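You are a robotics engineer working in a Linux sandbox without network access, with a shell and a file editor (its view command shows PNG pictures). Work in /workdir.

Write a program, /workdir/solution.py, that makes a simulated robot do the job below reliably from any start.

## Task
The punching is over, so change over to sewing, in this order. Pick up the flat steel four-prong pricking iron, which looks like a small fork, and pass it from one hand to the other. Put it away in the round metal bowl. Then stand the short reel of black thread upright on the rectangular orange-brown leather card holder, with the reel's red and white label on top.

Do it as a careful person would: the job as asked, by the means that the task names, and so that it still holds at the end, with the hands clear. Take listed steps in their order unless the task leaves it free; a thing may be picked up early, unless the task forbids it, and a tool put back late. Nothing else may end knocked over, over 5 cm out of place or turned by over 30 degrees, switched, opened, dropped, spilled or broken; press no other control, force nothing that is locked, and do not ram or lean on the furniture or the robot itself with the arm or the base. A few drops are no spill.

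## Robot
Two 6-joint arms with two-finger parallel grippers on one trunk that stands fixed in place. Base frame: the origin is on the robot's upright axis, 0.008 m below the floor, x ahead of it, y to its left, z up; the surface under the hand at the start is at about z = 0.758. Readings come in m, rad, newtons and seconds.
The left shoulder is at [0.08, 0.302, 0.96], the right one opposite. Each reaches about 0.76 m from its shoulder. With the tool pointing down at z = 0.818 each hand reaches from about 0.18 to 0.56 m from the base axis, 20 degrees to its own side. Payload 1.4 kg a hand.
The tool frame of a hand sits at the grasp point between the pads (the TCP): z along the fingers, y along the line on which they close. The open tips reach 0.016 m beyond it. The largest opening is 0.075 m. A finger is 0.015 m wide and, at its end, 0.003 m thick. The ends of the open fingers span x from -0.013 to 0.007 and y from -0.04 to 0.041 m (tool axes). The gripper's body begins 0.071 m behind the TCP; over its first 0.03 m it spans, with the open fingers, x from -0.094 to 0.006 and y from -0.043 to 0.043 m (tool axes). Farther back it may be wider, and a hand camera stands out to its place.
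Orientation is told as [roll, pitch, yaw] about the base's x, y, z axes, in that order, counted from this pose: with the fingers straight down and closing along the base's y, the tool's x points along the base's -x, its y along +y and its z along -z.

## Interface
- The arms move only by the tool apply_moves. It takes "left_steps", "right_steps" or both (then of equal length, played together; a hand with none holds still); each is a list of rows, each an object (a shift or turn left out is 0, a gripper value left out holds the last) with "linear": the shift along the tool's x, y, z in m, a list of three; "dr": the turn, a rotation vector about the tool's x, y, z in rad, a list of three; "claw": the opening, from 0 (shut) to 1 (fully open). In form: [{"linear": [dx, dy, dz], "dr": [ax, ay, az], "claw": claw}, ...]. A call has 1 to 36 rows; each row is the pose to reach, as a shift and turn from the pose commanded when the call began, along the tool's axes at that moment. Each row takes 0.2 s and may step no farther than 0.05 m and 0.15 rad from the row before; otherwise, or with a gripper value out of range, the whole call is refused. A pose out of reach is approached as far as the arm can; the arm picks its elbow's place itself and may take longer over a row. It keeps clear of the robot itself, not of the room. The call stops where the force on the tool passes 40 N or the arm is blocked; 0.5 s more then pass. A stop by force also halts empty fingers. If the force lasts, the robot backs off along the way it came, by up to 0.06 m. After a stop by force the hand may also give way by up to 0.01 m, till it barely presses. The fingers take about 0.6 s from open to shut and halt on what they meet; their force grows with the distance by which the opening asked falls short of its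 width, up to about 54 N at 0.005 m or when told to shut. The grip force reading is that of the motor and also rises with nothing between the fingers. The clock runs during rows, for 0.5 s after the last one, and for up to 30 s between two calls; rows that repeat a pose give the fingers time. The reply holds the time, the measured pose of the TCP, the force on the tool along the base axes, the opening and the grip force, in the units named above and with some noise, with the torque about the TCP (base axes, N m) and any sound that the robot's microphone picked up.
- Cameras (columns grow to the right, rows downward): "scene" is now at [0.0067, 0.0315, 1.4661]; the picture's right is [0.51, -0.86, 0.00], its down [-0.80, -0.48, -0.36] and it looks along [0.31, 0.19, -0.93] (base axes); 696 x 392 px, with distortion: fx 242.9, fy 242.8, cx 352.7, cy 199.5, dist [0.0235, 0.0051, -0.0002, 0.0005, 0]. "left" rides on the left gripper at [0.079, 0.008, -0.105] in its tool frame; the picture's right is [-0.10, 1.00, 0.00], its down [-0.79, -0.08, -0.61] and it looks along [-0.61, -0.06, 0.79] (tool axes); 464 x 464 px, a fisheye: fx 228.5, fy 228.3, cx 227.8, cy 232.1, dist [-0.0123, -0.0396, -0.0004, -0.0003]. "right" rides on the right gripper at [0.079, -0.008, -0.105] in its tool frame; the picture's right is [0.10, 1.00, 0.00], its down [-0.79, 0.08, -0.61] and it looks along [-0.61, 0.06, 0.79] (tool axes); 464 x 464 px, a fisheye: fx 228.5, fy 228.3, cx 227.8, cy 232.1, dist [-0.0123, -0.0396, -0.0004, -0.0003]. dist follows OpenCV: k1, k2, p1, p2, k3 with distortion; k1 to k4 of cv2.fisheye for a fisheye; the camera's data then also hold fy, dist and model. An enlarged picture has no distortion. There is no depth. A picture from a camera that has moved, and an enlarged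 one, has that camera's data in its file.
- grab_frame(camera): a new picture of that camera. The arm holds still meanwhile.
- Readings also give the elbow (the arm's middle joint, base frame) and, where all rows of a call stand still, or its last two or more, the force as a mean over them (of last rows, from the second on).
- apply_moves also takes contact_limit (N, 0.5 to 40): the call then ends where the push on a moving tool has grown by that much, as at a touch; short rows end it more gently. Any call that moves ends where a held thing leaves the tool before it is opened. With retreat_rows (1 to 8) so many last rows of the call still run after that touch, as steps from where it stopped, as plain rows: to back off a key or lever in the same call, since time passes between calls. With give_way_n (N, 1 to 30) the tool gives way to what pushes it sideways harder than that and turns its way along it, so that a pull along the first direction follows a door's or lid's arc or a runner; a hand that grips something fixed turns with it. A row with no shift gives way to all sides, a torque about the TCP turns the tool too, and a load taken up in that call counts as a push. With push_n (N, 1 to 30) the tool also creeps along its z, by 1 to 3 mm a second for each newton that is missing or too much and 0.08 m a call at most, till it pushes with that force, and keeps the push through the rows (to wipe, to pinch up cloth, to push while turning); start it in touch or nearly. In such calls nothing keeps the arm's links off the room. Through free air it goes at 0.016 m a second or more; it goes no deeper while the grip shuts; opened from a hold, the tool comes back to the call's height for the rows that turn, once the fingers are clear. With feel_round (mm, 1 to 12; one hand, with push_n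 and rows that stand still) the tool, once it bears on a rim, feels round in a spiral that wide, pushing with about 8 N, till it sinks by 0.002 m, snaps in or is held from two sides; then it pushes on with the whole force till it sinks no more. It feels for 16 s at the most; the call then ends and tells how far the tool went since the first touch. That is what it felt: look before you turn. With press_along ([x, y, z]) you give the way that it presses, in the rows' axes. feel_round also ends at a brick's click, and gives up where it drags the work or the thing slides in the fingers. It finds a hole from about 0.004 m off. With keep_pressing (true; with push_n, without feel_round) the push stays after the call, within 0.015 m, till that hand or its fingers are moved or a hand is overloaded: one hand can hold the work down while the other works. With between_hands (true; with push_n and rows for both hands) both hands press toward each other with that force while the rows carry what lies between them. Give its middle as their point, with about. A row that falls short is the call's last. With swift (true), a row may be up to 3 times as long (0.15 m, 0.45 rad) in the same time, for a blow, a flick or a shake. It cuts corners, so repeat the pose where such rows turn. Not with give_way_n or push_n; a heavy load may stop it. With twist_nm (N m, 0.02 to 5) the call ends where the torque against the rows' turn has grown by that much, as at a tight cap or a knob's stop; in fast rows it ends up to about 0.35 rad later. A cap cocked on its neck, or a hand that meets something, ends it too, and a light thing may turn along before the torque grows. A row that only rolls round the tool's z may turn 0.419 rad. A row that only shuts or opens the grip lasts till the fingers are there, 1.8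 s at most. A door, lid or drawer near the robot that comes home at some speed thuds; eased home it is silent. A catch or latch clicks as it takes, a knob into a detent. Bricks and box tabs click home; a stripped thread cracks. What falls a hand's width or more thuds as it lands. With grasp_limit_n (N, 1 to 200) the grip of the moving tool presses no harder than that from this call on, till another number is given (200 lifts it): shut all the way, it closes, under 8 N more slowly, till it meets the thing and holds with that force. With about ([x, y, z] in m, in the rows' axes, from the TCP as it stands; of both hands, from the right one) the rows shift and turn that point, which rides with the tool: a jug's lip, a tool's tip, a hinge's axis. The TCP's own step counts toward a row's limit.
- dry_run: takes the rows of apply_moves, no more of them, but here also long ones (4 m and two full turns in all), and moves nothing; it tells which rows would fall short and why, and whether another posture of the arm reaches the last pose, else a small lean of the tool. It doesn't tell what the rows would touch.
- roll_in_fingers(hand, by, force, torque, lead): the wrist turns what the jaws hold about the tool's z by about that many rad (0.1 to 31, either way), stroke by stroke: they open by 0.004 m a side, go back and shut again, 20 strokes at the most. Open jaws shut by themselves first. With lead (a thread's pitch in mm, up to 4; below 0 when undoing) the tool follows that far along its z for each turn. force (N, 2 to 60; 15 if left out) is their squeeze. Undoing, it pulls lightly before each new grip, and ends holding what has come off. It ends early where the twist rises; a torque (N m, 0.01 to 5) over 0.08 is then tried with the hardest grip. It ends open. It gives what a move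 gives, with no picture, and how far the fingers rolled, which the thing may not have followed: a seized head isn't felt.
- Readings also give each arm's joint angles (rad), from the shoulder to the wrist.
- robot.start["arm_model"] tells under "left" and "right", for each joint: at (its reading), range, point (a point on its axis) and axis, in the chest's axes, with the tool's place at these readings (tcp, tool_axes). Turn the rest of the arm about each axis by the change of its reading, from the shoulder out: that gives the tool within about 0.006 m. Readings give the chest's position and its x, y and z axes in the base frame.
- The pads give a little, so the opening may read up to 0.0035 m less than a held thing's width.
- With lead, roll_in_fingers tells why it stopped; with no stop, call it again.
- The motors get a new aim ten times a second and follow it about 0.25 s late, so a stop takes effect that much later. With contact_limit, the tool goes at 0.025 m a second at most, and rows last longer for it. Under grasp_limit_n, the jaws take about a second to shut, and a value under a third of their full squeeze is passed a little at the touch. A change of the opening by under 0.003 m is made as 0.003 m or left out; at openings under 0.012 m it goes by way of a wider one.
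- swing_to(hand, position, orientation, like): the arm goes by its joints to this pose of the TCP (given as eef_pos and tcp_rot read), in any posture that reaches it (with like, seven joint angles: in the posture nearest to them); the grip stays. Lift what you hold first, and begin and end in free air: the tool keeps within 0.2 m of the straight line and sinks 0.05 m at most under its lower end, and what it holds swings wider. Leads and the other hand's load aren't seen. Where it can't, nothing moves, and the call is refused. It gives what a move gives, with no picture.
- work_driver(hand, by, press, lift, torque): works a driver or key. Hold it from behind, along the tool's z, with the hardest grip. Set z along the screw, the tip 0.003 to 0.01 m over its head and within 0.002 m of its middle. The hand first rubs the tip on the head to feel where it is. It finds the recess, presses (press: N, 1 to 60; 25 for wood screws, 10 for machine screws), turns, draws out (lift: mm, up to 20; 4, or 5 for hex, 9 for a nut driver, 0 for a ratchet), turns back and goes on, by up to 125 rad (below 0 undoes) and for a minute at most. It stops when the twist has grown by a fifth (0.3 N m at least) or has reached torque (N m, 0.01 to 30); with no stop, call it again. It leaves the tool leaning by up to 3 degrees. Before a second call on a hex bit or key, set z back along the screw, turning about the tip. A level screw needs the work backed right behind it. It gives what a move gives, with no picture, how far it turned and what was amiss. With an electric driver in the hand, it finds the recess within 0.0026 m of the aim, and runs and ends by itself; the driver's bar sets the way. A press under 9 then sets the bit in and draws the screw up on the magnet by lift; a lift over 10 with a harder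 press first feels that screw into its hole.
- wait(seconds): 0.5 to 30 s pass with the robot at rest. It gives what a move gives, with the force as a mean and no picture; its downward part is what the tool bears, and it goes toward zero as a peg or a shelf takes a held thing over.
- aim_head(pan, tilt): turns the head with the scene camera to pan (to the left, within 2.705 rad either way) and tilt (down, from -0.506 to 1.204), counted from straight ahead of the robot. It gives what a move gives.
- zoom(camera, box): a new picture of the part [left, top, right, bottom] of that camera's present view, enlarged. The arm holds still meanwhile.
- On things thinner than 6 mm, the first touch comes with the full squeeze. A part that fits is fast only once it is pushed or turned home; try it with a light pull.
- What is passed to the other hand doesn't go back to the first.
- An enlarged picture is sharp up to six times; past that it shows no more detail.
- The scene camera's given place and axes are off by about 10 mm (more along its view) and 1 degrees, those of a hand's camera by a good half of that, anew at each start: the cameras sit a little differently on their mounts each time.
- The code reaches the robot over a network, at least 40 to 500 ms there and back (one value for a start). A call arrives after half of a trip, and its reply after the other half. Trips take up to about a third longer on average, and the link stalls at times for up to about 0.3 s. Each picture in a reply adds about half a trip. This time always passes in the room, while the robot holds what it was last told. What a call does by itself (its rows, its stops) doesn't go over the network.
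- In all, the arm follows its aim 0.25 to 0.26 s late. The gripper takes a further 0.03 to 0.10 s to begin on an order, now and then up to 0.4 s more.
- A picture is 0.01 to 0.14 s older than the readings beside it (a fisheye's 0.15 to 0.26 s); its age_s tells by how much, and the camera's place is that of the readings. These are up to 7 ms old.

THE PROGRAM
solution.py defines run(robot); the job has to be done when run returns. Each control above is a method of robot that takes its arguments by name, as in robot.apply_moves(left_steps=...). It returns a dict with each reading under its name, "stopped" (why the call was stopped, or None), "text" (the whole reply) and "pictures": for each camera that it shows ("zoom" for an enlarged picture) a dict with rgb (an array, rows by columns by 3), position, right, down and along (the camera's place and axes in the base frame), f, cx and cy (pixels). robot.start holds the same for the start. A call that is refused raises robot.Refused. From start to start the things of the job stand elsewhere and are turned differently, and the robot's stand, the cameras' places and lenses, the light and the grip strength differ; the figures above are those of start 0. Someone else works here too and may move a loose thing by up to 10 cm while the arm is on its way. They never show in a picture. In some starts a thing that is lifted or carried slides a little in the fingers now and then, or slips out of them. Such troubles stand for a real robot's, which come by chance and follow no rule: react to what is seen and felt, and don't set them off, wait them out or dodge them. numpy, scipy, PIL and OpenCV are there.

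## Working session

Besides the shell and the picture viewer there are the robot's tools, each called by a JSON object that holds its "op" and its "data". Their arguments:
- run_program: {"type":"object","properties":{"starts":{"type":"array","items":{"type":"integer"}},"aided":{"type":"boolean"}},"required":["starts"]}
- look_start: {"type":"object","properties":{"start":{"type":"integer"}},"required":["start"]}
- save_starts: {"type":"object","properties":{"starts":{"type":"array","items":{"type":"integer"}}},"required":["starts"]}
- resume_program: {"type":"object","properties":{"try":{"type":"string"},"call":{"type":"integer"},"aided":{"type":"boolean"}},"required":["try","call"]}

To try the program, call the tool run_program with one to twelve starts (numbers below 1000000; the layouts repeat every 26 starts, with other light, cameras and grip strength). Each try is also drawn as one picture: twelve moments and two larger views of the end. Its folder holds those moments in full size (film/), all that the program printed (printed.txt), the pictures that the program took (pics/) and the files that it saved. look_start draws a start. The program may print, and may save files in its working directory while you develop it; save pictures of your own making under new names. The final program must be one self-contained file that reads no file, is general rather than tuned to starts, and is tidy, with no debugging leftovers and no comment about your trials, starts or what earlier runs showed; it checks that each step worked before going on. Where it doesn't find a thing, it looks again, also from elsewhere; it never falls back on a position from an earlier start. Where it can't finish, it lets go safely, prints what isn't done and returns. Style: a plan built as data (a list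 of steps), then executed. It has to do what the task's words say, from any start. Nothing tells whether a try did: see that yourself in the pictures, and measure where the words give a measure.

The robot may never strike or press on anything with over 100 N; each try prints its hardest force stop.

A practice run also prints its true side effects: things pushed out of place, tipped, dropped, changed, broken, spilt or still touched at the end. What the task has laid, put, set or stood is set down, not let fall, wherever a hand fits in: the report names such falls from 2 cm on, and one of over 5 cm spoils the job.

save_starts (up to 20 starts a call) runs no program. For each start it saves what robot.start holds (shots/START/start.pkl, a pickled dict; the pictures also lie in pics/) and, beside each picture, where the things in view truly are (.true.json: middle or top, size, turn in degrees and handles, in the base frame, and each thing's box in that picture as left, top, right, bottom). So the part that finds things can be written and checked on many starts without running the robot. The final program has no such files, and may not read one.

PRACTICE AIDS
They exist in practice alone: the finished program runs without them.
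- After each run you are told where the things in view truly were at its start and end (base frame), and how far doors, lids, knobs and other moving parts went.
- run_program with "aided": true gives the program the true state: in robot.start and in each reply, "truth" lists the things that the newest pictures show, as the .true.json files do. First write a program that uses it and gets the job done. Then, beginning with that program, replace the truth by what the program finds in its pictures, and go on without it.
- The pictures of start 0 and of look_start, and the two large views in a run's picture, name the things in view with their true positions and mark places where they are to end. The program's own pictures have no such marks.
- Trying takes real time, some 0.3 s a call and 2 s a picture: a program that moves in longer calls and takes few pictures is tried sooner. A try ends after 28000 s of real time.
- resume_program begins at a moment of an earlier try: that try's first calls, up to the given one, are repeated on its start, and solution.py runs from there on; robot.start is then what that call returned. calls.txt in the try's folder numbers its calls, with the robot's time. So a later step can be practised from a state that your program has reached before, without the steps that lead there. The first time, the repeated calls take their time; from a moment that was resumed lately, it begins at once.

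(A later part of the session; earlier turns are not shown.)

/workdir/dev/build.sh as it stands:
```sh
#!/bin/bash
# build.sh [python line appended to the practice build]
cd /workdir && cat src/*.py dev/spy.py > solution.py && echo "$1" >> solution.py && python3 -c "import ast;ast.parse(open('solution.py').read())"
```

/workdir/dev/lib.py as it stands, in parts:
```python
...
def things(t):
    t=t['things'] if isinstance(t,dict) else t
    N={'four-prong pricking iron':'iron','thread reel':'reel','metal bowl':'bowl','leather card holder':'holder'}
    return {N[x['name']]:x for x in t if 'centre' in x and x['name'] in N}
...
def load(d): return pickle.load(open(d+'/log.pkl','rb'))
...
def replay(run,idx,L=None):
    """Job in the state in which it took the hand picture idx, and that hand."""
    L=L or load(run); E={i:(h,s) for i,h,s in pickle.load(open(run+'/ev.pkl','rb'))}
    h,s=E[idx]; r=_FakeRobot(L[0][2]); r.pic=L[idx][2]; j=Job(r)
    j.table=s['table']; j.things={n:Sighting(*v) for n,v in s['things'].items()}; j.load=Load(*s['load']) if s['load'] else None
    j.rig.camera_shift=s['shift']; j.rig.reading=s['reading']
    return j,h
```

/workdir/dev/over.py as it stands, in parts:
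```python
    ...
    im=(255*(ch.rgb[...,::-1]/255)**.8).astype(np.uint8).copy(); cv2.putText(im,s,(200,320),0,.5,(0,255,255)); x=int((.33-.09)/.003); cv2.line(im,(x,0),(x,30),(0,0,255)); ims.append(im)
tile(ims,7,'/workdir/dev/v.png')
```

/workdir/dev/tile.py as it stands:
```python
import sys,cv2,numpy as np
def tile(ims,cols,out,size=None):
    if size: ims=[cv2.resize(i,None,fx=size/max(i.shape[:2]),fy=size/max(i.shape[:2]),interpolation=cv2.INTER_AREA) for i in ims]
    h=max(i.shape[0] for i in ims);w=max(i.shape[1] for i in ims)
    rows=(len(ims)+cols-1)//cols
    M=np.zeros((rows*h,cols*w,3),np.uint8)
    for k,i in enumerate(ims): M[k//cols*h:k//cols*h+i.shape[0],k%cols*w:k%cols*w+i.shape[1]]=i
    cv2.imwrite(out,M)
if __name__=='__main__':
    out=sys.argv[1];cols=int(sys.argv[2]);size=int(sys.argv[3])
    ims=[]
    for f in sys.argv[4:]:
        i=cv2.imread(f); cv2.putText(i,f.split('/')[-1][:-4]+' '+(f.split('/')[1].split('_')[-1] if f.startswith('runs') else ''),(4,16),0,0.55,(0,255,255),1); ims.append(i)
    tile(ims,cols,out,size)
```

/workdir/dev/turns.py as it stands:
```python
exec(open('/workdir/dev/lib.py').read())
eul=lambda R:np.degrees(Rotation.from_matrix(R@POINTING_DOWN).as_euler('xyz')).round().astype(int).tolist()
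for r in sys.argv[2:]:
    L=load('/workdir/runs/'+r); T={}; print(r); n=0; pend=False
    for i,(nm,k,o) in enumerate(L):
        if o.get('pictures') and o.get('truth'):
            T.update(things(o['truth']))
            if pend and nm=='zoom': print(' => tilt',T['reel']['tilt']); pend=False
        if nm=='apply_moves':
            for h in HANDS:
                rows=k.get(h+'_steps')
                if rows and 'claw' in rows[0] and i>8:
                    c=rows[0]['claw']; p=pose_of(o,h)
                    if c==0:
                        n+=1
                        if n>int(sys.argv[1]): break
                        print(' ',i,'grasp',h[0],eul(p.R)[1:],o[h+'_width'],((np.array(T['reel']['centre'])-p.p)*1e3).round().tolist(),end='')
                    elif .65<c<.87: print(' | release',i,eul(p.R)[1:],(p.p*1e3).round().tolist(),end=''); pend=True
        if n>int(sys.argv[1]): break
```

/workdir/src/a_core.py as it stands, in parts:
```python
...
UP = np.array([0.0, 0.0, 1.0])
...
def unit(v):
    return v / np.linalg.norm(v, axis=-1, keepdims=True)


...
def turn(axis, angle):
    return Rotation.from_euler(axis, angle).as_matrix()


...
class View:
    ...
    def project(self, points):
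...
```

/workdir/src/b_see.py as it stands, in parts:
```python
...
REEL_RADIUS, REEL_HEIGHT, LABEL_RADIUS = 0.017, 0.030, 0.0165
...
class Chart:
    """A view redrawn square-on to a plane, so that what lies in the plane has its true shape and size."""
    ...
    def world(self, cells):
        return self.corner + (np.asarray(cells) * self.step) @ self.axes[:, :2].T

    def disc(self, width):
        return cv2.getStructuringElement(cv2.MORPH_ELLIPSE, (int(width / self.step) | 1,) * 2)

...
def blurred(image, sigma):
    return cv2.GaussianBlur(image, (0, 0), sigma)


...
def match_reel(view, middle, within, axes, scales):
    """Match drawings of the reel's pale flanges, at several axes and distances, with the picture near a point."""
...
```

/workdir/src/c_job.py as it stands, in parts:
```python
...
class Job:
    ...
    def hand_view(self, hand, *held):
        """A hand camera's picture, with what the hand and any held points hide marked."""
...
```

{"op": "run_program", "data": {"starts": [71,82,83,84,85,86,87,88,89,90,91,92], "aided": true}}

```text
start 71: the program ran to its end; ended at 193 s after 101 calls; force stops 0; side effects: none; picture: runs/017_start71/film.png
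truly, at the start (base frame, m): four-prong pricking iron middle [0.535, -0.286, 0.761], turned -140.0 degrees; metal bowl top [0.506, 0.181, 0.76], turned -27.0 degrees; thread reel middle [0.354, 0.046, 0.774], turned 107.0 degrees; leather card holder middle [0.62, -0.067, 0.76], turned -112.0 degrees; metal bowl middle [0.506, 0.181, 0.78], turned -27.0 degrees
truly, at the end (base frame, m): four-prong pricking iron middle [0.487, 0.184, 0.789], turned 169.0 degrees; metal bowl top [0.503, 0.181, 0.76], turned -26.0 degrees; thread reel middle [0.624, -0.066, 0.777], turned 79.0 degrees; leather card holder middle [0.62, -0.067, 0.76], turned -112.0 degrees; metal bowl middle [0.503, 0.181, 0.78], turned -26.0 degrees

start 82: the program ran to its end; ended at 172 s after 107 calls; force stops 0; side effects: none; picture: runs/017_start82/film.png
truly, at the start (base frame, m): four-prong pricking iron middle [0.442, -0.168, 0.747], turned 77.0 degrees; metal bowl top [0.404, 0.186, 0.746], turned -97.0 degrees; thread reel middle [0.292, 0.127, 0.76], turned 66.0 degrees; leather card holder middle [0.511, 0.025, 0.746], turned 142.0 degrees; metal bowl middle [0.404, 0.186, 0.765], turned -97.0 degrees; clear ruler middle [0.695, 0.279, 0.747], turned 152.0 degrees
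truly, at the end (base frame, m): four-prong pricking iron middle [0.388, 0.191, 0.775], turned -20.0 degrees; metal bowl top [0.404, 0.186, 0.746], turned -97.0 degrees; thread reel middle [0.516, 0.026, 0.762], turned 58.0 degrees; leather card holder middle [0.511, 0.025, 0.746], turned 142.0 degrees; metal bowl middle [0.404, 0.186, 0.765], turned -97.0 degrees; double-sided tape roll middle [0.63, 0.522, 0.753], turned -88.0 degrees

start 83: the program ran to its end; ended at 146 s after 99 calls; force stops 0; side effects: none; picture: runs/017_start83/film.png
truly, at the start (base frame, m): four-prong pricking iron middle [0.313, -0.257, 0.746], turned -145.0 degrees; metal bowl top [0.458, 0.131, 0.745], turned 49.0 degrees; thread reel middle [0.29, 0.14, 0.758], turned -43.0 degrees; leather card holder middle [0.386, -0.08, 0.745], turned 127.0 degrees; metal bowl middle [0.458, 0.131, 0.764], turned 49.0 degrees
truly, at the end (base frame, m): four-prong pricking iron middle [0.441, 0.139, 0.773], turned 157.0 degrees; metal bowl top [0.456, 0.133, 0.745], turned 50.0 degrees; thread reel middle [0.385, -0.085, 0.761], turned -57.0 degrees; leather card holder middle [0.385, -0.08, 0.745], turned 127.0 degrees; metal bowl middle [0.456, 0.133, 0.764], turned 50.0 degrees

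start 84: the program ran to its end; ended at 258 s after 136 calls; force stops 0; side effects: none; picture: runs/017_start84/film.png
truly, at the start (base frame, m): four-prong pricking iron middle [0.547, -0.276, 0.753], turned -21.0 degrees; metal bowl top [0.408, 0.135, 0.752], turned 129.0 degrees; thread reel middle [0.276, 0.04, 0.765], turned -117.0 degrees; leather card holder middle [0.468, -0.101, 0.752], turned 57.0 degrees; metal bowl middle [0.408, 0.135, 0.771], turned 129.0 degrees
truly, at the end (base frame, m): four-prong pricking iron middle [0.389, 0.143, 0.78], turned -26.0 degrees; metal bowl top [0.403, 0.136, 0.752], turned 128.0 degrees; thread reel middle [0.467, -0.104, 0.768], turned -149.0 degrees; leather card holder middle [0.468, -0.101, 0.752], turned 57.0 degrees; metal bowl middle [0.403, 0.136, 0.771], turned 128.0 degrees
Trying to pass the iron to the other hand: the iron needed a better grip and has been set down.

start 85: the program ran to its end; ended at 155 s after 98 calls; force stops 0; side effects: none; picture: runs/017_start85/film.png
truly, at the start (base frame, m): four-prong pricking iron middle [0.354, -0.273, 0.752], turned 148.0 degrees; metal bowl top [0.508, 0.08, 0.751], turned -2.0 degrees; thread reel middle [0.463, -0.018, 0.765], turned 146.0 degrees; leather card holder middle [0.499, -0.129, 0.751], turned -46.0 degrees; metal bowl middle [0.508, 0.08, 0.77], turned -2.0 degrees
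truly, at the end (base frame, m): four-prong pricking iron middle [0.488, 0.09, 0.78], turned 152.0 degrees; metal bowl top [0.504, 0.083, 0.751], turned -3.0 degrees; thread reel middle [0.498, -0.132, 0.768], turned 106.0 degrees; leather card holder middle [0.499, -0.129, 0.751], turned -46.0 degrees

start 86: the program ran to its end; ended at 173 s after 107 calls; force stops 0; side effects: none; picture: runs/017_start86/film.png
truly, at the start (base frame, m): four-prong pricking iron middle [0.388, -0.044, 0.751], turned -29.0 degrees; metal bowl top [0.452, 0.173, 0.75], turned 78.0 degrees; thread reel middle [0.392, 0.037, 0.763], turned -106.0 degrees; leather card holder middle [0.563, -0.096, 0.75], turned -113.0 degrees; metal bowl middle [0.452, 0.173, 0.769], turned 78.0 degrees
truly, at the end (base frame, m): four-prong pricking iron middle [0.437, 0.177, 0.778], turned -21.0 degrees; metal bowl top [0.452, 0.173, 0.75], turned 78.0 degrees; thread reel middle [0.566, -0.094, 0.766], turned -129.0 degrees; leather card holder middle [0.563, -0.096, 0.75], turned -113.0 degrees; metal bowl middle [0.452, 0.173, 0.769], turned 78.0 degrees; double-sided tape roll middle [0.645, 0.498, 0.757], turned -87.0 degrees

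start 87: the program ran to its end; ended at 169 s after 116 calls; force stops 0; side effects: none; picture: runs/017_start87/film.png
truly, at the start (base frame, m): four-prong pricking iron middle [0.45, -0.223, 0.752], turned -175.0 degrees; metal bowl top [0.485, 0.162, 0.752], turned -123.0 degrees; thread reel middle [0.382, -0.042, 0.765], turned -122.0 degrees; leather card holder middle [0.559, -0.023, 0.752], turned -131.0 degrees; metal bowl middle [0.485, 0.162, 0.771], turned -123.0 degrees
truly, at the end (base frame, m): four-prong pricking iron middle [0.46, 0.168, 0.78], turned 167.0 degrees; metal bowl top [0.477, 0.164, 0.752], turned -119.0 degrees; thread reel middle [0.564, -0.019, 0.768], turned -132.0 degrees; leather card holder middle [0.559, -0.023, 0.752], turned -131.0 degrees; metal bowl middle [0.477, 0.164, 0.771], turned -119.0 degrees

start 88: the program ran to its end; ended at 189 s after 98 calls; force stops 0; side effects: none; picture: runs/017_start88/film.png
truly, at the start (base frame, m): four-prong pricking iron middle [0.487, -0.175, 0.757], turned -168.0 degrees; metal bowl top [0.366, 0.132, 0.756], turned -96.0 degrees; thread reel middle [0.506, -0.017, 0.77], turned 63.0 degrees; leather card holder middle [0.605, -0.058, 0.756], turned 167.0 degrees; metal bowl middle [0.366, 0.132, 0.775], turned -96.0 degrees
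truly, at the end (base frame, m): four-prong pricking iron middle [0.347, 0.138, 0.782], turned 155.0 degrees; metal bowl top [0.364, 0.133, 0.756], turned -97.0 degrees; thread reel middle [0.608, -0.058, 0.773], turned 53.0 degrees; leather card holder middle [0.605, -0.058, 0.756], turned 167.0 degrees; metal bowl middle [0.364, 0.133, 0.775], turned -97.0 degrees

start 89: the program ran to its end; ended at 165 s after 106 calls; force stops 0; side effects: none; picture: runs/017_start89/film.png
truly, at the start (base frame, m): four-prong pricking iron middle [0.486, -0.203, 0.76], turned 105.0 degrees; metal bowl top [0.456, 0.122, 0.759], turned -125.0 degrees; thread reel middle [0.379, -0.128, 0.772], turned -102.0 degrees; leather card holder middle [0.499, -0.083, 0.759], turned -29.0 degrees; metal bowl middle [0.456, 0.122, 0.778], turned -125.0 degrees
truly, at the end (base frame, m): four-prong pricking iron middle [0.442, 0.129, 0.787], turned -21.0 degrees; metal bowl top [0.456, 0.122, 0.759], turned -125.0 degrees; thread reel middle [0.502, -0.081, 0.775], turned -112.0 degrees; leather card holder middle [0.5, -0.083, 0.759], turned -29.0 degrees; metal bowl middle [0.456, 0.122, 0.778], turned -125.0 degrees

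start 90: the program ran to its end; ended at 176 s after 107 calls; force stops 0; side effects: none; picture: runs/017_start90/film.png
truly, at the start (base frame, m): four-prong pricking iron middle [0.407, -0.074, 0.747], turned -134.0 degrees; metal bowl top [0.375, 0.174, 0.746], turned 162.0 degrees; thread reel middle [0.266, 0.125, 0.759], turned 166.0 degrees; leather card holder middle [0.604, 0.001, 0.746], turned -94.0 degrees; metal bowl middle [0.375, 0.174, 0.765], turned 162.0 degrees
truly, at the end (base frame, m): four-prong pricking iron middle [0.355, 0.176, 0.772], turned 161.0 degrees; metal bowl top [0.374, 0.174, 0.746], turned 162.0 degrees; thread reel middle [0.607, 0.001, 0.762], turned 140.0 degrees; leather card holder middle [0.603, 0.001, 0.746], turned -94.0 degrees; metal bowl middle [0.374, 0.174, 0.765], turned 162.0 degrees

start 91: the program ran to its end; ended at 148 s after 97 calls; force stops 0; side effects: none; picture: runs/017_start91/film.png
truly, at the start (base frame, m): four-prong pricking iron middle [0.332, -0.129, 0.744], turned 73.0 degrees; metal bowl top [0.339, 0.165, 0.743], turned 155.0 degrees; thread reel middle [0.429, 0.004, 0.757], turned 12.0 degrees; leather card holder middle [0.494, -0.2, 0.743], turned -176.0 degrees; metal bowl middle [0.339, 0.165, 0.763], turned 155.0 degrees
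truly, at the end (base frame, m): four-prong pricking iron middle [0.325, 0.172, 0.772], turned -21.0 degrees; metal bowl top [0.34, 0.165, 0.743], turned 155.0 degrees; thread reel middle [0.495, -0.202, 0.76], turned -17.0 degrees; leather card holder middle [0.494, -0.2, 0.743], turned -176.0 degrees; metal bowl middle [0.34, 0.165, 0.763], turned 155.0 degrees

start 92: the program ran to its end; ended at 167 s after 103 calls; force stops 0; side effects: none; picture: runs/017_start92/film.png
truly, at the start (base frame, m): four-prong pricking iron middle [0.452, -0.146, 0.746], turned 21.0 degrees; metal bowl top [0.509, 0.039, 0.745], turned 121.0 degrees; thread reel middle [0.372, -0.061, 0.758], turned 42.0 degrees; leather card holder middle [0.652, 0.03, 0.745], turned 159.0 degrees; metal bowl middle [0.509, 0.039, 0.764], turned 121.0 degrees
truly, at the end (base frame, m): four-prong pricking iron middle [0.492, 0.046, 0.77], turned -34.0 degrees; metal bowl top [0.509, 0.039, 0.745], turned 121.0 degrees; thread reel middle [0.647, 0.033, 0.761], turned 43.0 degrees; leather card holder middle [0.651, 0.03, 0.745], turned 159.0 degrees
```

```bash
cd /workdir && sed -n '4,32p' runs/017_start84/trace.txt | cut -c1-260; dev/build.sh "INJECT+=['pass_iron','stow_iron','stand_reel']"
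```

```text
[9] survey {bowl: ([-11.9, 6.3, 4.0], 0.79), reel: ([-9.8, 5.7, 5.0], 1.0), holder: ([-10.0, 6.2, 5.0], 1.0), iron: ([-7.2, 4.7, 4.5], 0.98)} TRUE {reel: ([0.276, 0.04, 0.765], -117.0, 0), iron: ([0.547, -0.276, 0.753], -21.0, 0)}
[9] == pick_iron 11.7
[12] glance right iron (at, [548.7, -279.9, 752.8], ax, 162, 0, local, [40.8, -2.6, 96.5], score, 0.97) (err, [1.7, -3.9, -2.2])
[15]   approach off [-1.8, -0.1, -3.9]
[16] glance right iron MISS 
[18] glance right iron (at, [634.6, -284.2, 757.5], ax, 161, 0, local, [-19.3, 22.3, 139.9], score, 0.99) (err, [-1.4, -2.2, 2.5])
[20] glance right iron (at, [638.8, -286.5, 755.5], ax, 161, 0, local, [65.2, 0.4, 66.7], score, 0.99) (err, [2.8, -4.5, 0.5])
[23] glance right iron (at, [636.7, -282.9, 756.8], ax, 161, 0, local, [25.7, 4.0, 30.8], score, 0.98) (err, [0.7, -0.9, 1.8])
[29] touch True [646.1, -283.9, 768.7] [-2.0, -0.4, 5.8]
[31] grip right 0.0 -> 0.0056 54.4
[34]   held ([1.4, -0.7, 1.9], 0.88)
[34] == pass_iron 59.2
[41] touch True [369.6, 10.8, 769.8] [-1.7, -0.5, 4.7]
[45] SETBACK the iron needed a better grip and has been set down
[46] == find_things 92.8
[50] survey {bowl: ([-5.5, 2.8, 0.4], 0.8), reel: ([-3.9, 1.5, 1.4], 1.0), holder: ([-3.4, 1.3, 1.4], 1.0), iron: ([-4.4, 0.7, 0.9], 0.98)} TRUE {reel: ([0.276, 0.04, 0.765], -117.0, 0), iron: ([0.361, -0.002, 0.753], 42.0, 0)}
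[50] == pick_iron 94.2
[53] glance right iron (at, [364.9, 3.5, 754.8], ax, -134, 0, local, [11.9, -0.1, 92.4], score, 0.97) (err, [3.9, 5.5, -0.2])
[56] glance right iron (at, [364.7, 4.1, 754.0], ax, -135, 0, local, [17.9, 0.9, 39.1], score, 0.96) (err, [3.7, 6.1, -1.0])
[60] touch True [369.7, 10.4, 769.4] [-1.2, -1.9, 6.1]
[62] grip right 0.0 -> 0.0056 54.0
[65]   held ([1.9, 1.0, 1.4], 0.88)
[65] == pass_iron 125.4
[70]   held ([0.4, -0.2, 0.2], 0.89)
[70] load w [0.0399, 0.0056] (believe, [361.3, -146.5, 847.5], -180, -1, local, [12.4, -0.0, 11.9]) (true, iron, [0.358, -0.147, 0.849], -3.0, 41, [0.842, 0.857], 70)
[72]   held ([2.4, -3.5, 8.3], 0.92)
[76]   held ([-1.0, -0.1, -1.9], 0.9)
[77]   fingers [-3.0, 3.0]
[80]   fingers [-1.0, 1.0]
```

{"op": "run_program", "data": {"starts": [52,53,54,55,56,57,59,93,94,95,96,97], "aided": true}}

```text
start 52: the program ran to its end; ended at 369 s after 202 calls; force stops 0; side effects: none; picture: runs/018_start52/film.png
truly, at the start (base frame, m): four-prong pricking iron middle [0.346, -0.059, 0.758], turned -89.0 degrees; metal bowl top [0.361, 0.365, 0.757], turned -109.0 degrees; thread reel middle [0.374, 0.146, 0.771], turned -28.0 degrees; leather card holder middle [0.486, 0.102, 0.757], turned -155.0 degrees; metal bowl middle [0.361, 0.365, 0.777], turned -109.0 degrees; clear ruler middle [0.678, 0.31, 0.758], turned 156.0 degrees; lining cloth middle [0.668, 0.441, 0.762], its own corners [[0.489, 0.607, 0.756], [0.475, 0.448, 0.756], [0.755, 0.267, 0.757], [0.83, 0.478, 0.762]], 100% lying open; double-sided tape roll middle [0.596, 0.547, 0.764], turned -84.0 degrees
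truly, at the end (base frame, m): four-prong pricking iron middle [0.378, 0.368, 0.783], turned -168.0 degrees; metal bowl top [0.361, 0.365, 0.757], turned -109.0 degrees; thread reel middle [0.483, 0.101, 0.774], turned -26.0 degrees; leather card holder middle [0.486, 0.101, 0.757], turned -155.0 degrees; metal bowl middle [0.361, 0.365, 0.777], turned -109.0 degrees; double-sided tape roll middle [0.596, 0.547, 0.764], turned -84.0 degrees; lining cloth middle [0.668, 0.441, 0.762], its own corners [[0.489, 0.607, 0.756], [0.475, 0.448, 0.756], [0.755, 0.267, 0.757], [0.83, 0.478, 0.762]], 100% lying open
Trying to pass the iron to the other hand: the move was stopped (practice drop).
Trying to put the iron in the bowl: the move was stopped (practice drop).
Trying to stand the reel on the card holder: the move was stopped (practice drop).

start 53: the program ran to its end; ended at 313 s after 188 calls; force stops 0; side effects: none; picture: runs/018_start53/film.png
truly, at the start (base frame, m): four-prong pricking iron middle [0.319, -0.18, 0.76], turned 154.0 degrees; metal bowl top [0.443, 0.134, 0.759], turned -4.0 degrees; thread reel middle [0.357, -0.011, 0.773], turned -175.0 degrees; leather card holder middle [0.591, -0.065, 0.759], turned -100.0 degrees; metal bowl middle [0.443, 0.134, 0.779], turned -4.0 degrees
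truly, at the end (base frame, m): four-prong pricking iron middle [0.425, 0.14, 0.785], turned 160.0 degrees; metal bowl top [0.443, 0.134, 0.759], turned -4.0 degrees; thread reel middle [0.597, -0.065, 0.776], turned 125.0 degrees; leather card holder middle [0.591, -0.065, 0.759], turned -100.0 degrees; metal bowl middle [0.443, 0.134, 0.779], turned -4.0 degrees; double-sided tape roll middle [0.605, 0.486, 0.766], turned -83.0 degrees
Trying to pass the iron to the other hand: the move was stopped (practice drop).
Trying to put the iron in the bowl: the move was stopped (practice drop).
Trying to stand the reel on the card holder: the move was stopped (practice drop).

start 54: the program ran to its end; ended at 322 s after 209 calls; force stops 0; side effects: none; picture: runs/018_start54/film.png
truly, at the start (base frame, m): four-prong pricking iron middle [0.382, -0.155, 0.754], turned -108.0 degrees; metal bowl top [0.416, 0.24, 0.753], turned 148.0 degrees; thread reel middle [0.344, 0.072, 0.767], turned 34.0 degrees; leather card holder middle [0.431, -0.03, 0.753], turned 153.0 degrees; metal bowl middle [0.416, 0.24, 0.772], turned 148.0 degrees
truly, at the end (base frame, m): four-prong pricking iron middle [0.433, 0.236, 0.779], turned 167.0 degrees; metal bowl top [0.416, 0.24, 0.753], turned 148.0 degrees; thread reel middle [0.432, -0.033, 0.769], turned 27.0 degrees; leather card holder middle [0.431, -0.03, 0.753], turned 153.0 degrees; metal bowl middle [0.416, 0.24, 0.772], turned 148.0 degrees
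Trying to pick up the pricking iron: the move was stopped (stopped in row 11 (right hand): the held thing left the tool; the commanded pose is now the measured one).
Trying to pass the iron to the other hand: the move was stopped (practice drop).
Trying to put the iron in the bowl: the move was stopped (practice drop).
Trying to stand the reel on the card holder: the move was stopped (practice drop).

start 55: the program ran to its end; ended at 341 s after 212 calls; force stops 0; side effects: none; picture: runs/018_start55/film.png
truly, at the start (base frame, m): four-prong pricking iron middle [0.38, -0.289, 0.748], turned -154.0 degrees; metal bowl top [0.369, 0.18, 0.747], turned -39.0 degrees; thread reel middle [0.299, -0.093, 0.76], turned -61.0 degrees; leather card holder middle [0.618, -0.049, 0.747], turned 17.0 degrees; metal bowl middle [0.369, 0.18, 0.766], turned -39.0 degrees
truly, at the end (base frame, m): four-prong pricking iron middle [0.347, 0.184, 0.773], turned 159.0 degrees; metal bowl top [0.369, 0.18, 0.747], turned -39.0 degrees; thread reel middle [0.622, -0.046, 0.763], turned -77.0 degrees; leather card holder middle [0.617, -0.049, 0.747], turned 18.0 degrees; metal bowl middle [0.369, 0.18, 0.766], turned -39.0 degrees; double-sided tape roll middle [0.656, 0.417, 0.754], turned -91.0 degrees
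Trying to pass the iron to the other hand: the move was stopped (practice drop).
Trying to pick up the pricking iron: the move was stopped (stopped in row 9 (right hand): the held thing left the tool; the commanded pose is now the measured one).
Trying to put the iron in the bowl: the move was stopped (practice drop).
Trying to stand the reel on the card holder: the move was stopped (practice drop).

start 56: the program ran to its end; ended at 608 s after 316 calls; force stops 0; side effects: none; picture: runs/018_start56/film.png
truly, at the start (base frame, m): four-prong pricking iron middle [0.442, -0.168, 0.743], turned 77.0 degrees; metal bowl top [0.404, 0.186, 0.742], turned -97.0 degrees; thread reel middle [0.292, 0.127, 0.756], turned 66.0 degrees; leather card holder middle [0.511, 0.025, 0.742], turned 142.0 degrees; metal bowl middle [0.404, 0.186, 0.761], turned -97.0 degrees; clear ruler middle [0.695, 0.279, 0.743], turned 152.0 degrees
truly, at the end (base frame, m): four-prong pricking iron middle [0.422, 0.179, 0.768], turned -19.0 degrees; metal bowl top [0.404, 0.186, 0.742], turned -97.0 degrees; thread reel middle [0.511, 0.025, 0.758], turned 57.0 degrees; leather card holder middle [0.511, 0.025, 0.742], turned 142.0 degrees; metal bowl middle [0.404, 0.186, 0.761], turned -97.0 degrees; double-sided tape roll middle [0.63, 0.522, 0.749], turned -88.0 degrees
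Trying to pass the iron to the other hand: the move was stopped (practice drop).
Trying to put the iron in the bowl: the move was stopped (practice drop).
Trying to pick up the pricking iron: the move was stopped (stopped in row 11 (left hand): the held thing left the tool; the commanded pose is now the measured one).
Trying to pick up the pricking iron: the move was stopped (stopped in row 6 (left hand): the held thing left the tool; the commanded pose is now the measured one).
Trying to stand the reel on the card holder: the move was stopped (practice drop).
Trying to turn the reel label up: the reel's label is not on top.

start 57: the program ran to its end; ended at 291 s after 170 calls; force stops 0; side effects: pricking iron was dropped, not set down; four-prong pricking iron was let fall 8 cm into its place; picture: runs/018_start57/film.png
truly, at the start (base frame, m): four-prong pricking iron middle [0.313, -0.257, 0.754], turned -145.0 degrees; metal bowl top [0.458, 0.131, 0.753], turned 49.0 degrees; thread reel middle [0.29, 0.14, 0.767], turned -43.0 degrees; leather card holder middle [0.386, -0.08, 0.753], turned 127.0 degrees; metal bowl middle [0.458, 0.131, 0.773], turned 49.0 degrees
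truly, at the end (base frame, m): four-prong pricking iron middle [0.439, 0.138, 0.779], turned -172.0 degrees; metal bowl top [0.459, 0.131, 0.753], turned 44.0 degrees; thread reel middle [0.386, -0.079, 0.77], turned -47.0 degrees; leather card holder middle [0.385, -0.078, 0.753], turned 128.0 degrees; metal bowl middle [0.459, 0.131, 0.773], turned 44.0 degrees
Trying to pass the iron to the other hand: the move was stopped (practice drop).
Trying to put the iron in the bowl: the move was stopped (practice drop).
Trying to stand the reel on the card holder: the move was stopped (practice drop).

start 59: the program ran to its end; ended at 1205 s after 603 calls; force stops 0; side effects: thread reel tipped; thread reel was dropped, not set down; picture: runs/018_start59/film.png
truly, at the start (base frame, m): four-prong pricking iron middle [0.354, -0.273, 0.743], turned 148.0 degrees; metal bowl top [0.508, 0.079, 0.742], turned -2.0 degrees; thread reel middle [0.463, -0.018, 0.755], turned 146.0 degrees; leather card holder middle [0.499, -0.129, 0.742], turned -46.0 degrees; metal bowl middle [0.508, 0.079, 0.761], turned -2.0 degrees
truly, at the end (base frame, m): four-prong pricking iron middle [0.526, 0.068, 0.768], turned -23.0 degrees; metal bowl top [0.508, 0.079, 0.742], turned -2.0 degrees; thread reel middle [0.359, -0.06, 0.757], turned 164.0 degrees; leather card holder middle [0.5, -0.131, 0.742], turned -45.0 degrees
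Trying to pick up the pricking iron: the move was stopped (stopped in row 11 (right hand): the held thing left the tool; the commanded pose is now the measured one).
Trying to pass the iron to the other hand: the move was stopped (practice drop).
Trying to put the iron in the bowl: the move was stopped (practice drop).
Trying to stand the reel on the card holder: the move was stopped (practice drop).
Trying to turn the reel label up: the hand does not come to rest over the reel.
Trying to turn the reel label up: the hand does not come to rest over the reel.
Trying to turn the reel label up: the hand does not come to rest over the reel.
Trying to turn the reel label up: the hand does not come to rest over the reel.
Trying to turn the reel label up: the hand does not come to rest over the reel.
Trying to turn the reel label up: the hand does not come to rest over the reel.
Trying to turn the reel label up: the hand does not come to rest over the reel.
Trying to turn the reel label up: the hand does not come to rest over the reel.
Not done: turn the reel label up; pick up the reel; stand the reel on the card holder.

start 93: the program ran to its end; ended at 341 s after 221 calls; force stops 0; side effects: none; picture: runs/018_start93/film.png
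truly, at the start (base frame, m): four-prong pricking iron middle [0.414, -0.176, 0.746], turned 5.0 degrees; metal bowl top [0.511, 0.037, 0.745], turned -131.0 degrees; thread reel middle [0.566, -0.109, 0.759], turned 42.0 degrees; leather card holder middle [0.588, -0.23, 0.745], turned 8.0 degrees; metal bowl middle [0.511, 0.037, 0.765], turned -131.0 degrees
truly, at the end (base frame, m): four-prong pricking iron middle [0.498, 0.046, 0.774], turned -26.0 degrees; metal bowl top [0.511, 0.037, 0.745], turned -131.0 degrees; thread reel middle [0.591, -0.234, 0.762], turned 33.0 degrees; leather card holder middle [0.588, -0.231, 0.745], turned 8.0 degrees
Trying to pass the iron to the other hand: the move was stopped (practice drop).
Trying to pass the iron to the other hand: the left hand does not see the offered iron.
Trying to put the iron in the bowl: the move was stopped (practice drop).
Trying to stand the reel on the card holder: the move was stopped (practice drop).
Trying to pick up the reel: the right hand has no way to the reel.

start 94: the program ran to its end; ended at 356 s after 211 calls; force stops 0; side effects: none; picture: runs/018_start94/film.png
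truly, at the start (base frame, m): four-prong pricking iron middle [0.398, -0.237, 0.761], turned -54.0 degrees; metal bowl top [0.443, 0.23, 0.76], turned -26.0 degrees; thread reel middle [0.383, -0.042, 0.774], turned 138.0 degrees; leather card holder middle [0.548, -0.012, 0.76], turned 39.0 degrees; metal bowl middle [0.443, 0.23, 0.779], turned -26.0 degrees
truly, at the end (base frame, m): four-prong pricking iron middle [0.461, 0.228, 0.786], turned -11.0 degrees; metal bowl top [0.443, 0.23, 0.76], turned -26.0 degrees; thread reel middle [0.55, -0.008, 0.777], turned -5.0 degrees; leather card holder middle [0.548, -0.012, 0.76], turned 39.0 degrees; metal bowl middle [0.443, 0.23, 0.779], turned -26.0 degrees; double-sided tape roll middle [0.653, 0.476, 0.767], turned -88.0 degrees
Trying to pass the iron to the other hand: the move was stopped (practice drop).
Trying to put the iron in the bowl: the move was stopped (practice drop).
Trying to stand the reel on the card holder: the move was stopped (practice drop).

start 95: the program ran to its end; ended at 358 s after 218 calls; force stops 0; side effects: none; picture: runs/018_start95/film.png
truly, at the start (base frame, m): four-prong pricking iron middle [0.408, -0.188, 0.75], turned -47.0 degrees; metal bowl top [0.419, 0.157, 0.75], turned -176.0 degrees; thread reel middle [0.522, 0.106, 0.763], turned -173.0 degrees; leather card holder middle [0.569, -0.021, 0.75], turned 167.0 degrees; metal bowl middle [0.419, 0.157, 0.769], turned -176.0 degrees
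truly, at the end (base frame, m): four-prong pricking iron middle [0.435, 0.152, 0.775], turned 161.0 degrees; metal bowl top [0.419, 0.157, 0.75], turned -176.0 degrees; thread reel middle [0.57, -0.019, 0.766], turned 175.0 degrees; leather card holder middle [0.569, -0.021, 0.75], turned 167.0 degrees; metal bowl middle [0.419, 0.157, 0.769], turned -176.0 degrees
Trying to pass the iron to the other hand: the move was stopped (practice drop).
Trying to put the iron in the bowl: the move was stopped (practice drop).
Trying to stand the reel on the card holder: the move was stopped (practice drop).

start 96: the program ran to its end; ended at 614 s after 355 calls; force stops 0; side effects: none; picture: runs/018_start96/film.png
truly, at the start (base frame, m): four-prong pricking iron middle [0.301, -0.049, 0.745], turned 95.0 degrees; metal bowl top [0.46, 0.252, 0.744], turned -3.0 degrees; thread reel middle [0.467, 0.063, 0.757], turned 63.0 degrees; leather card holder middle [0.545, -0.077, 0.744], turned -75.0 degrees; metal bowl middle [0.46, 0.252, 0.763], turned -3.0 degrees
truly, at the end (base frame, m): four-prong pricking iron middle [0.479, 0.249, 0.769], turned -14.0 degrees; metal bowl top [0.46, 0.252, 0.744], turned -3.0 degrees; thread reel middle [0.548, -0.076, 0.76], turned -177.0 degrees; leather card holder middle [0.545, -0.077, 0.744], turned -75.0 degrees; metal bowl middle [0.46, 0.252, 0.763], turned -3.0 degrees
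Trying to pass the iron to the other hand: the move was stopped (practice drop).
Trying to pick up the pricking iron: the move was stopped (stopped in row 8 (right hand): the held thing left the tool; the commanded pose is now the measured one).
Trying to put the iron in the bowl: the move was stopped (practice drop).
Trying to put the iron in the bowl: the move was stopped (stopped in row 11 (left hand): the held thing left the tool; the commanded pose is now the measured one).
Trying to stand the reel on the card holder: the move was stopped (practice drop).
Trying to turn the reel label up: the reel's label is not on top.
Trying to turn the reel label up: the reel's label is not on top.

start 97: the program ran to its end; ended at 304 s after 170 calls; force stops 0; side effects: pricking iron was dropped, not set down; four-prong pricking iron was let fall 8 cm into its place; picture: runs/018_start97/film.png
truly, at the start (base frame, m): four-prong pricking iron middle [0.535, -0.286, 0.759], turned -140.0 degrees; metal bowl top [0.506, 0.181, 0.758], turned -27.0 degrees; thread reel middle [0.354, 0.046, 0.772], turned 107.0 degrees; leather card holder middle [0.62, -0.067, 0.758], turned -112.0 degrees; metal bowl middle [0.506, 0.181, 0.778], turned -27.0 degrees
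truly, at the end (base frame, m): four-prong pricking iron middle [0.486, 0.176, 0.784], turned -138.0 degrees; metal bowl top [0.507, 0.182, 0.758], turned -26.0 degrees; thread reel middle [0.626, -0.066, 0.775], turned 64.0 degrees; leather card holder middle [0.62, -0.067, 0.758], turned -112.0 degrees; metal bowl middle [0.507, 0.182, 0.778], turned -26.0 degrees
Trying to pass the iron to the other hand: the move was stopped (practice drop).
Trying to pick up the pricking iron: the move was stopped (stopped in row 11 (right hand): the held thing left the tool; the commanded pose is now the measured one).
Trying to put the iron in the bowl: the move was stopped (practice drop).
Trying to stand the reel on the card holder: the move was stopped (practice drop).
```

```bash
cd /workdir && sed -n '/== stand_reel/,$p' runs/018_start59/trace.txt | head -34 | cut -c1-230; python3 dev/turns.py 12 018_start56 018_start96 | cut -c1-200
```

```text
[170] == stand_reel 307.2
[171] STOPPED practice drop
[171] SETBACK the move was stopped (practice drop)
[175] == find_reel_and_holder 323.2
[179] survey {reel: ([-3.9, 3.2, -6.5], 0.93), holder: ([-3.1, 6.6, 4.5], 1.0)} TRUE {reel: ([0.359, -0.06, 0.757], 164.0, 90)}
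[179] == turn_reel 324.4
[182] glance left reel MISS 
[185] glance left reel MISS 
[190] survey {reel: ([-3.9, 3.2, -6.5], 1.08)} TRUE {reel: ([0.359, -0.06, 0.757], 164.0, 90)}
[192] glance left reel MISS 
[194] glance left reel MISS 
[199] survey {reel: ([-3.9, 3.2, -6.5], 1.08)} TRUE {reel: ([0.359, -0.06, 0.757], 164.0, 90)}
[201] glance left reel MISS 
[204] glance left reel MISS 
[209] survey {reel: ([-3.9, 3.2, -6.5], 1.08)} TRUE {reel: ([0.359, -0.06, 0.757], 164.0, 90)}
[211] glance left reel MISS 
[214] glance left reel MISS 
[219] survey {reel: ([-3.9, 3.2, -6.5], 1.08)} TRUE {reel: ([0.359, -0.06, 0.757], 164.0, 90)}
[221] glance left reel MISS 
[223] glance left reel MISS 
[228] survey {reel: ([-3.9, 3.2, -6.5], 1.08)} TRUE {reel: ([0.359, -0.06, 0.757], 164.0, 90)}
[228] SETBACK the hand does not come to rest over the reel
[229] == find_reel_and_holder 435.2
[233] survey {reel: ([-3.9, 3.2, -6.5], 1.08), holder: ([-3.0, 6.8, 4.5], 1.0)} TRUE {reel: ([0.359, -0.06, 0.757], 164.0, 90)}
[233] == turn_reel 436.5
[236] glance left reel MISS 
[238] glance left reel MISS 
[243] survey {reel: ([-3.9, 3.2, -6.5], 1.08)} TRUE {reel: ([0.359, -0.06, 0.757], 164.0, 90)}
[245] glance left reel MISS 
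[247] glance left reel MISS 
[252] survey {reel: ([-3.9, 3.2, -6.5], 1.08)} TRUE {reel: ([0.359, -0.06, 0.757], 164.0, 90)}
[254] glance left reel MISS 
[257] glance left reel MISS 
[262] survey {reel: ([-3.9, 3.2, -6.5], 1.08)} TRUE {reel: ([0.359, -0.06, 0.757], 164.0, 90)}
018_start56
  24 grasp r [0, 78] 0.006 [-160.0, 258.0, -1.0]  57 grasp r [0, 4] 0.006 [-93.0, 98.0, -2.0]  75 grasp l [-16, 34] 0.0035 [-33.0, 184.0, -84.0]  108 grasp l [0, 11] 0.0035 [-100.0, 118.0, -1.0]  138 
  258 grasp r [-38, 34] 0.0323 [-1.0, -3.0, -0.0] | release 269 [36, -55] [339.0, -96.0, 757.0] => tilt 0
  288 grasp l [-23, -56] 0.0323 [4.0, 9.0, -15.0] | release 306 [-23, -32] [512.0, 22.0, 771.0] => tilt 0
018_start96
  23 grasp r [0, 96] 0.0059 [172.0, 70.0, -1.0]  49 grasp r [0, 83] 0.0059 [153.0, 70.0, -1.0]  71 grasp r [0, 83] 0.0059 [161.0, 75.0, -1.0]  99 grasp l [-16, 34] 0.004 [113.0, 212.0, -95.0]  133 gra
  263 grasp l [-41, -44] 0.031 [-1.0, 18.0, -8.0] | release 275 [36, -135] [388.0, -0.0, 760.0] => tilt 90
  298 grasp l [31, 45] 0.0317 [1.0, 3.0, -8.0] | release 309 [-44, -134] [397.0, 2.0, 764.0] => tilt 0
  328 grasp r [-23, 42] 0.032 [1.0, -4.0, -12.0] | release 345 [-23, 25] [547.0, -75.0, 772.0] => tilt 0
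```

```bash
cd /workdir && cat > dev/x.py <<'E'
exec(open('/workdir/dev/lib.py').read())
run=f'/workdir/runs/018_start59'; L=load(run)
for idx in (182,185,192):
    j,h=replay(run,idx,L); view=j.hand_view(h); near=j.things['reel'].point
    chart= Chart(view, near - REEL_HEIGHT / 2 * UP, .167, 0.002)
    relief = cv2.morphologyEx(chart.rgb.min(axis=2), cv2.MORPH_TOPHAT, chart.disc(0.045))
    relief = blurred(relief * chart.clear, 0.015 / chart.step)
    for row, column in np.argwhere((relief > 8) & (relief == cv2.dilate(relief, chart.disc(0.04)))):
        axes = [UP, *map(heading, np.arange(0.0, np.pi, 0.2))]
        seen = match_reel(view, chart.world([column, row]), 0.025, axes, (0.87, 1.0, 1.15))
        axes = [turn("z", angle) @ seen.axis for angle in np.arange(-0.15, 0.16, 0.05)]
        s2=match_reel(view, seen.point, 0.004, axes, np.arange(0.91, 1.1, 0.02))
        print(idx,relief[row,column].round(1),(chart.world([column,row])*1e3).round(),round(seen.score,2),round(s2.score,2),(s2.point*1e3).round(), round(s2.axis@unit(s2.point-view.origin),2))
ims=[L[i][2]['pictures']['left']['rgb'] for i in (182,185)]
p=view.project(near).astype(int); ims.append(cv2.resize(L[192][2]['pictures']['left']['rgb'][p[1]-30:p[1]+50,p[0]-40:p[0]+40],(464,464),interpolation=cv2.INTER_CUBIC))
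cv2.imwrite('/workdir/dev/v.png',np.hstack(ims)[...,::-1])
E
python3 dev/x.py
```

```text
182 12.1 [ 354. -150.  759.] 0.32 0.17 [ 364. -136.  768.] -0.81
182 12.5 [ 466. -112.  759.] 0.58 0.58 [460. -74. 775.] -0.79
182 9.5 [520. -72. 759.] 0.4 0.43 [481. -68. 765.] -0.62
182 81.6 [332. -56. 759.] 0.59 0.6 [332. -61. 756.] -0.65
182 12.7 [468. -52. 759.] 0.59 0.71 [454. -40. 800.] -0.79
182 15.2 [418. -36. 759.] 0.42 0.25 [410.  -6. 776.] -0.79
185 13.6 [ 350. -154.  759.] 0.45 0.47 [ 349. -165.  741.] -0.76
185 12.2 [ 470. -126.  759.] 0.52 0.51 [439. -86. 787.] -0.59
185 72.2 [330. -70. 759.] 0.55 0.48 [328. -40. 798.] -0.59
185 12.1 [472. -58. 759.] 0.52 0.6 [456. -50. 803.] -0.72
185 63.9 [294.  14. 759.] 0.7 0.71 [279.   7. 749.] -0.61
192 13.3 [ 354. -148.  759.] 0.3 0.37 [ 359. -159.  753.] -0.74
192 12.2 [ 464. -114.  759.] 0.59 0.59 [462. -81. 769.] -0.78
192 8.9 [520. -72. 759.] 0.4 0.43 [477. -63. 770.] -0.62
192 87.1 [332. -56. 759.] 0.58 0.6 [330. -67. 752.] -0.65
192 13.3 [466. -46. 759.] 0.56 0.73 [453. -38. 802.] -0.82
192 16.5 [418. -36. 759.] 0.42 0.25 [410.  -6. 776.] -0.79
```

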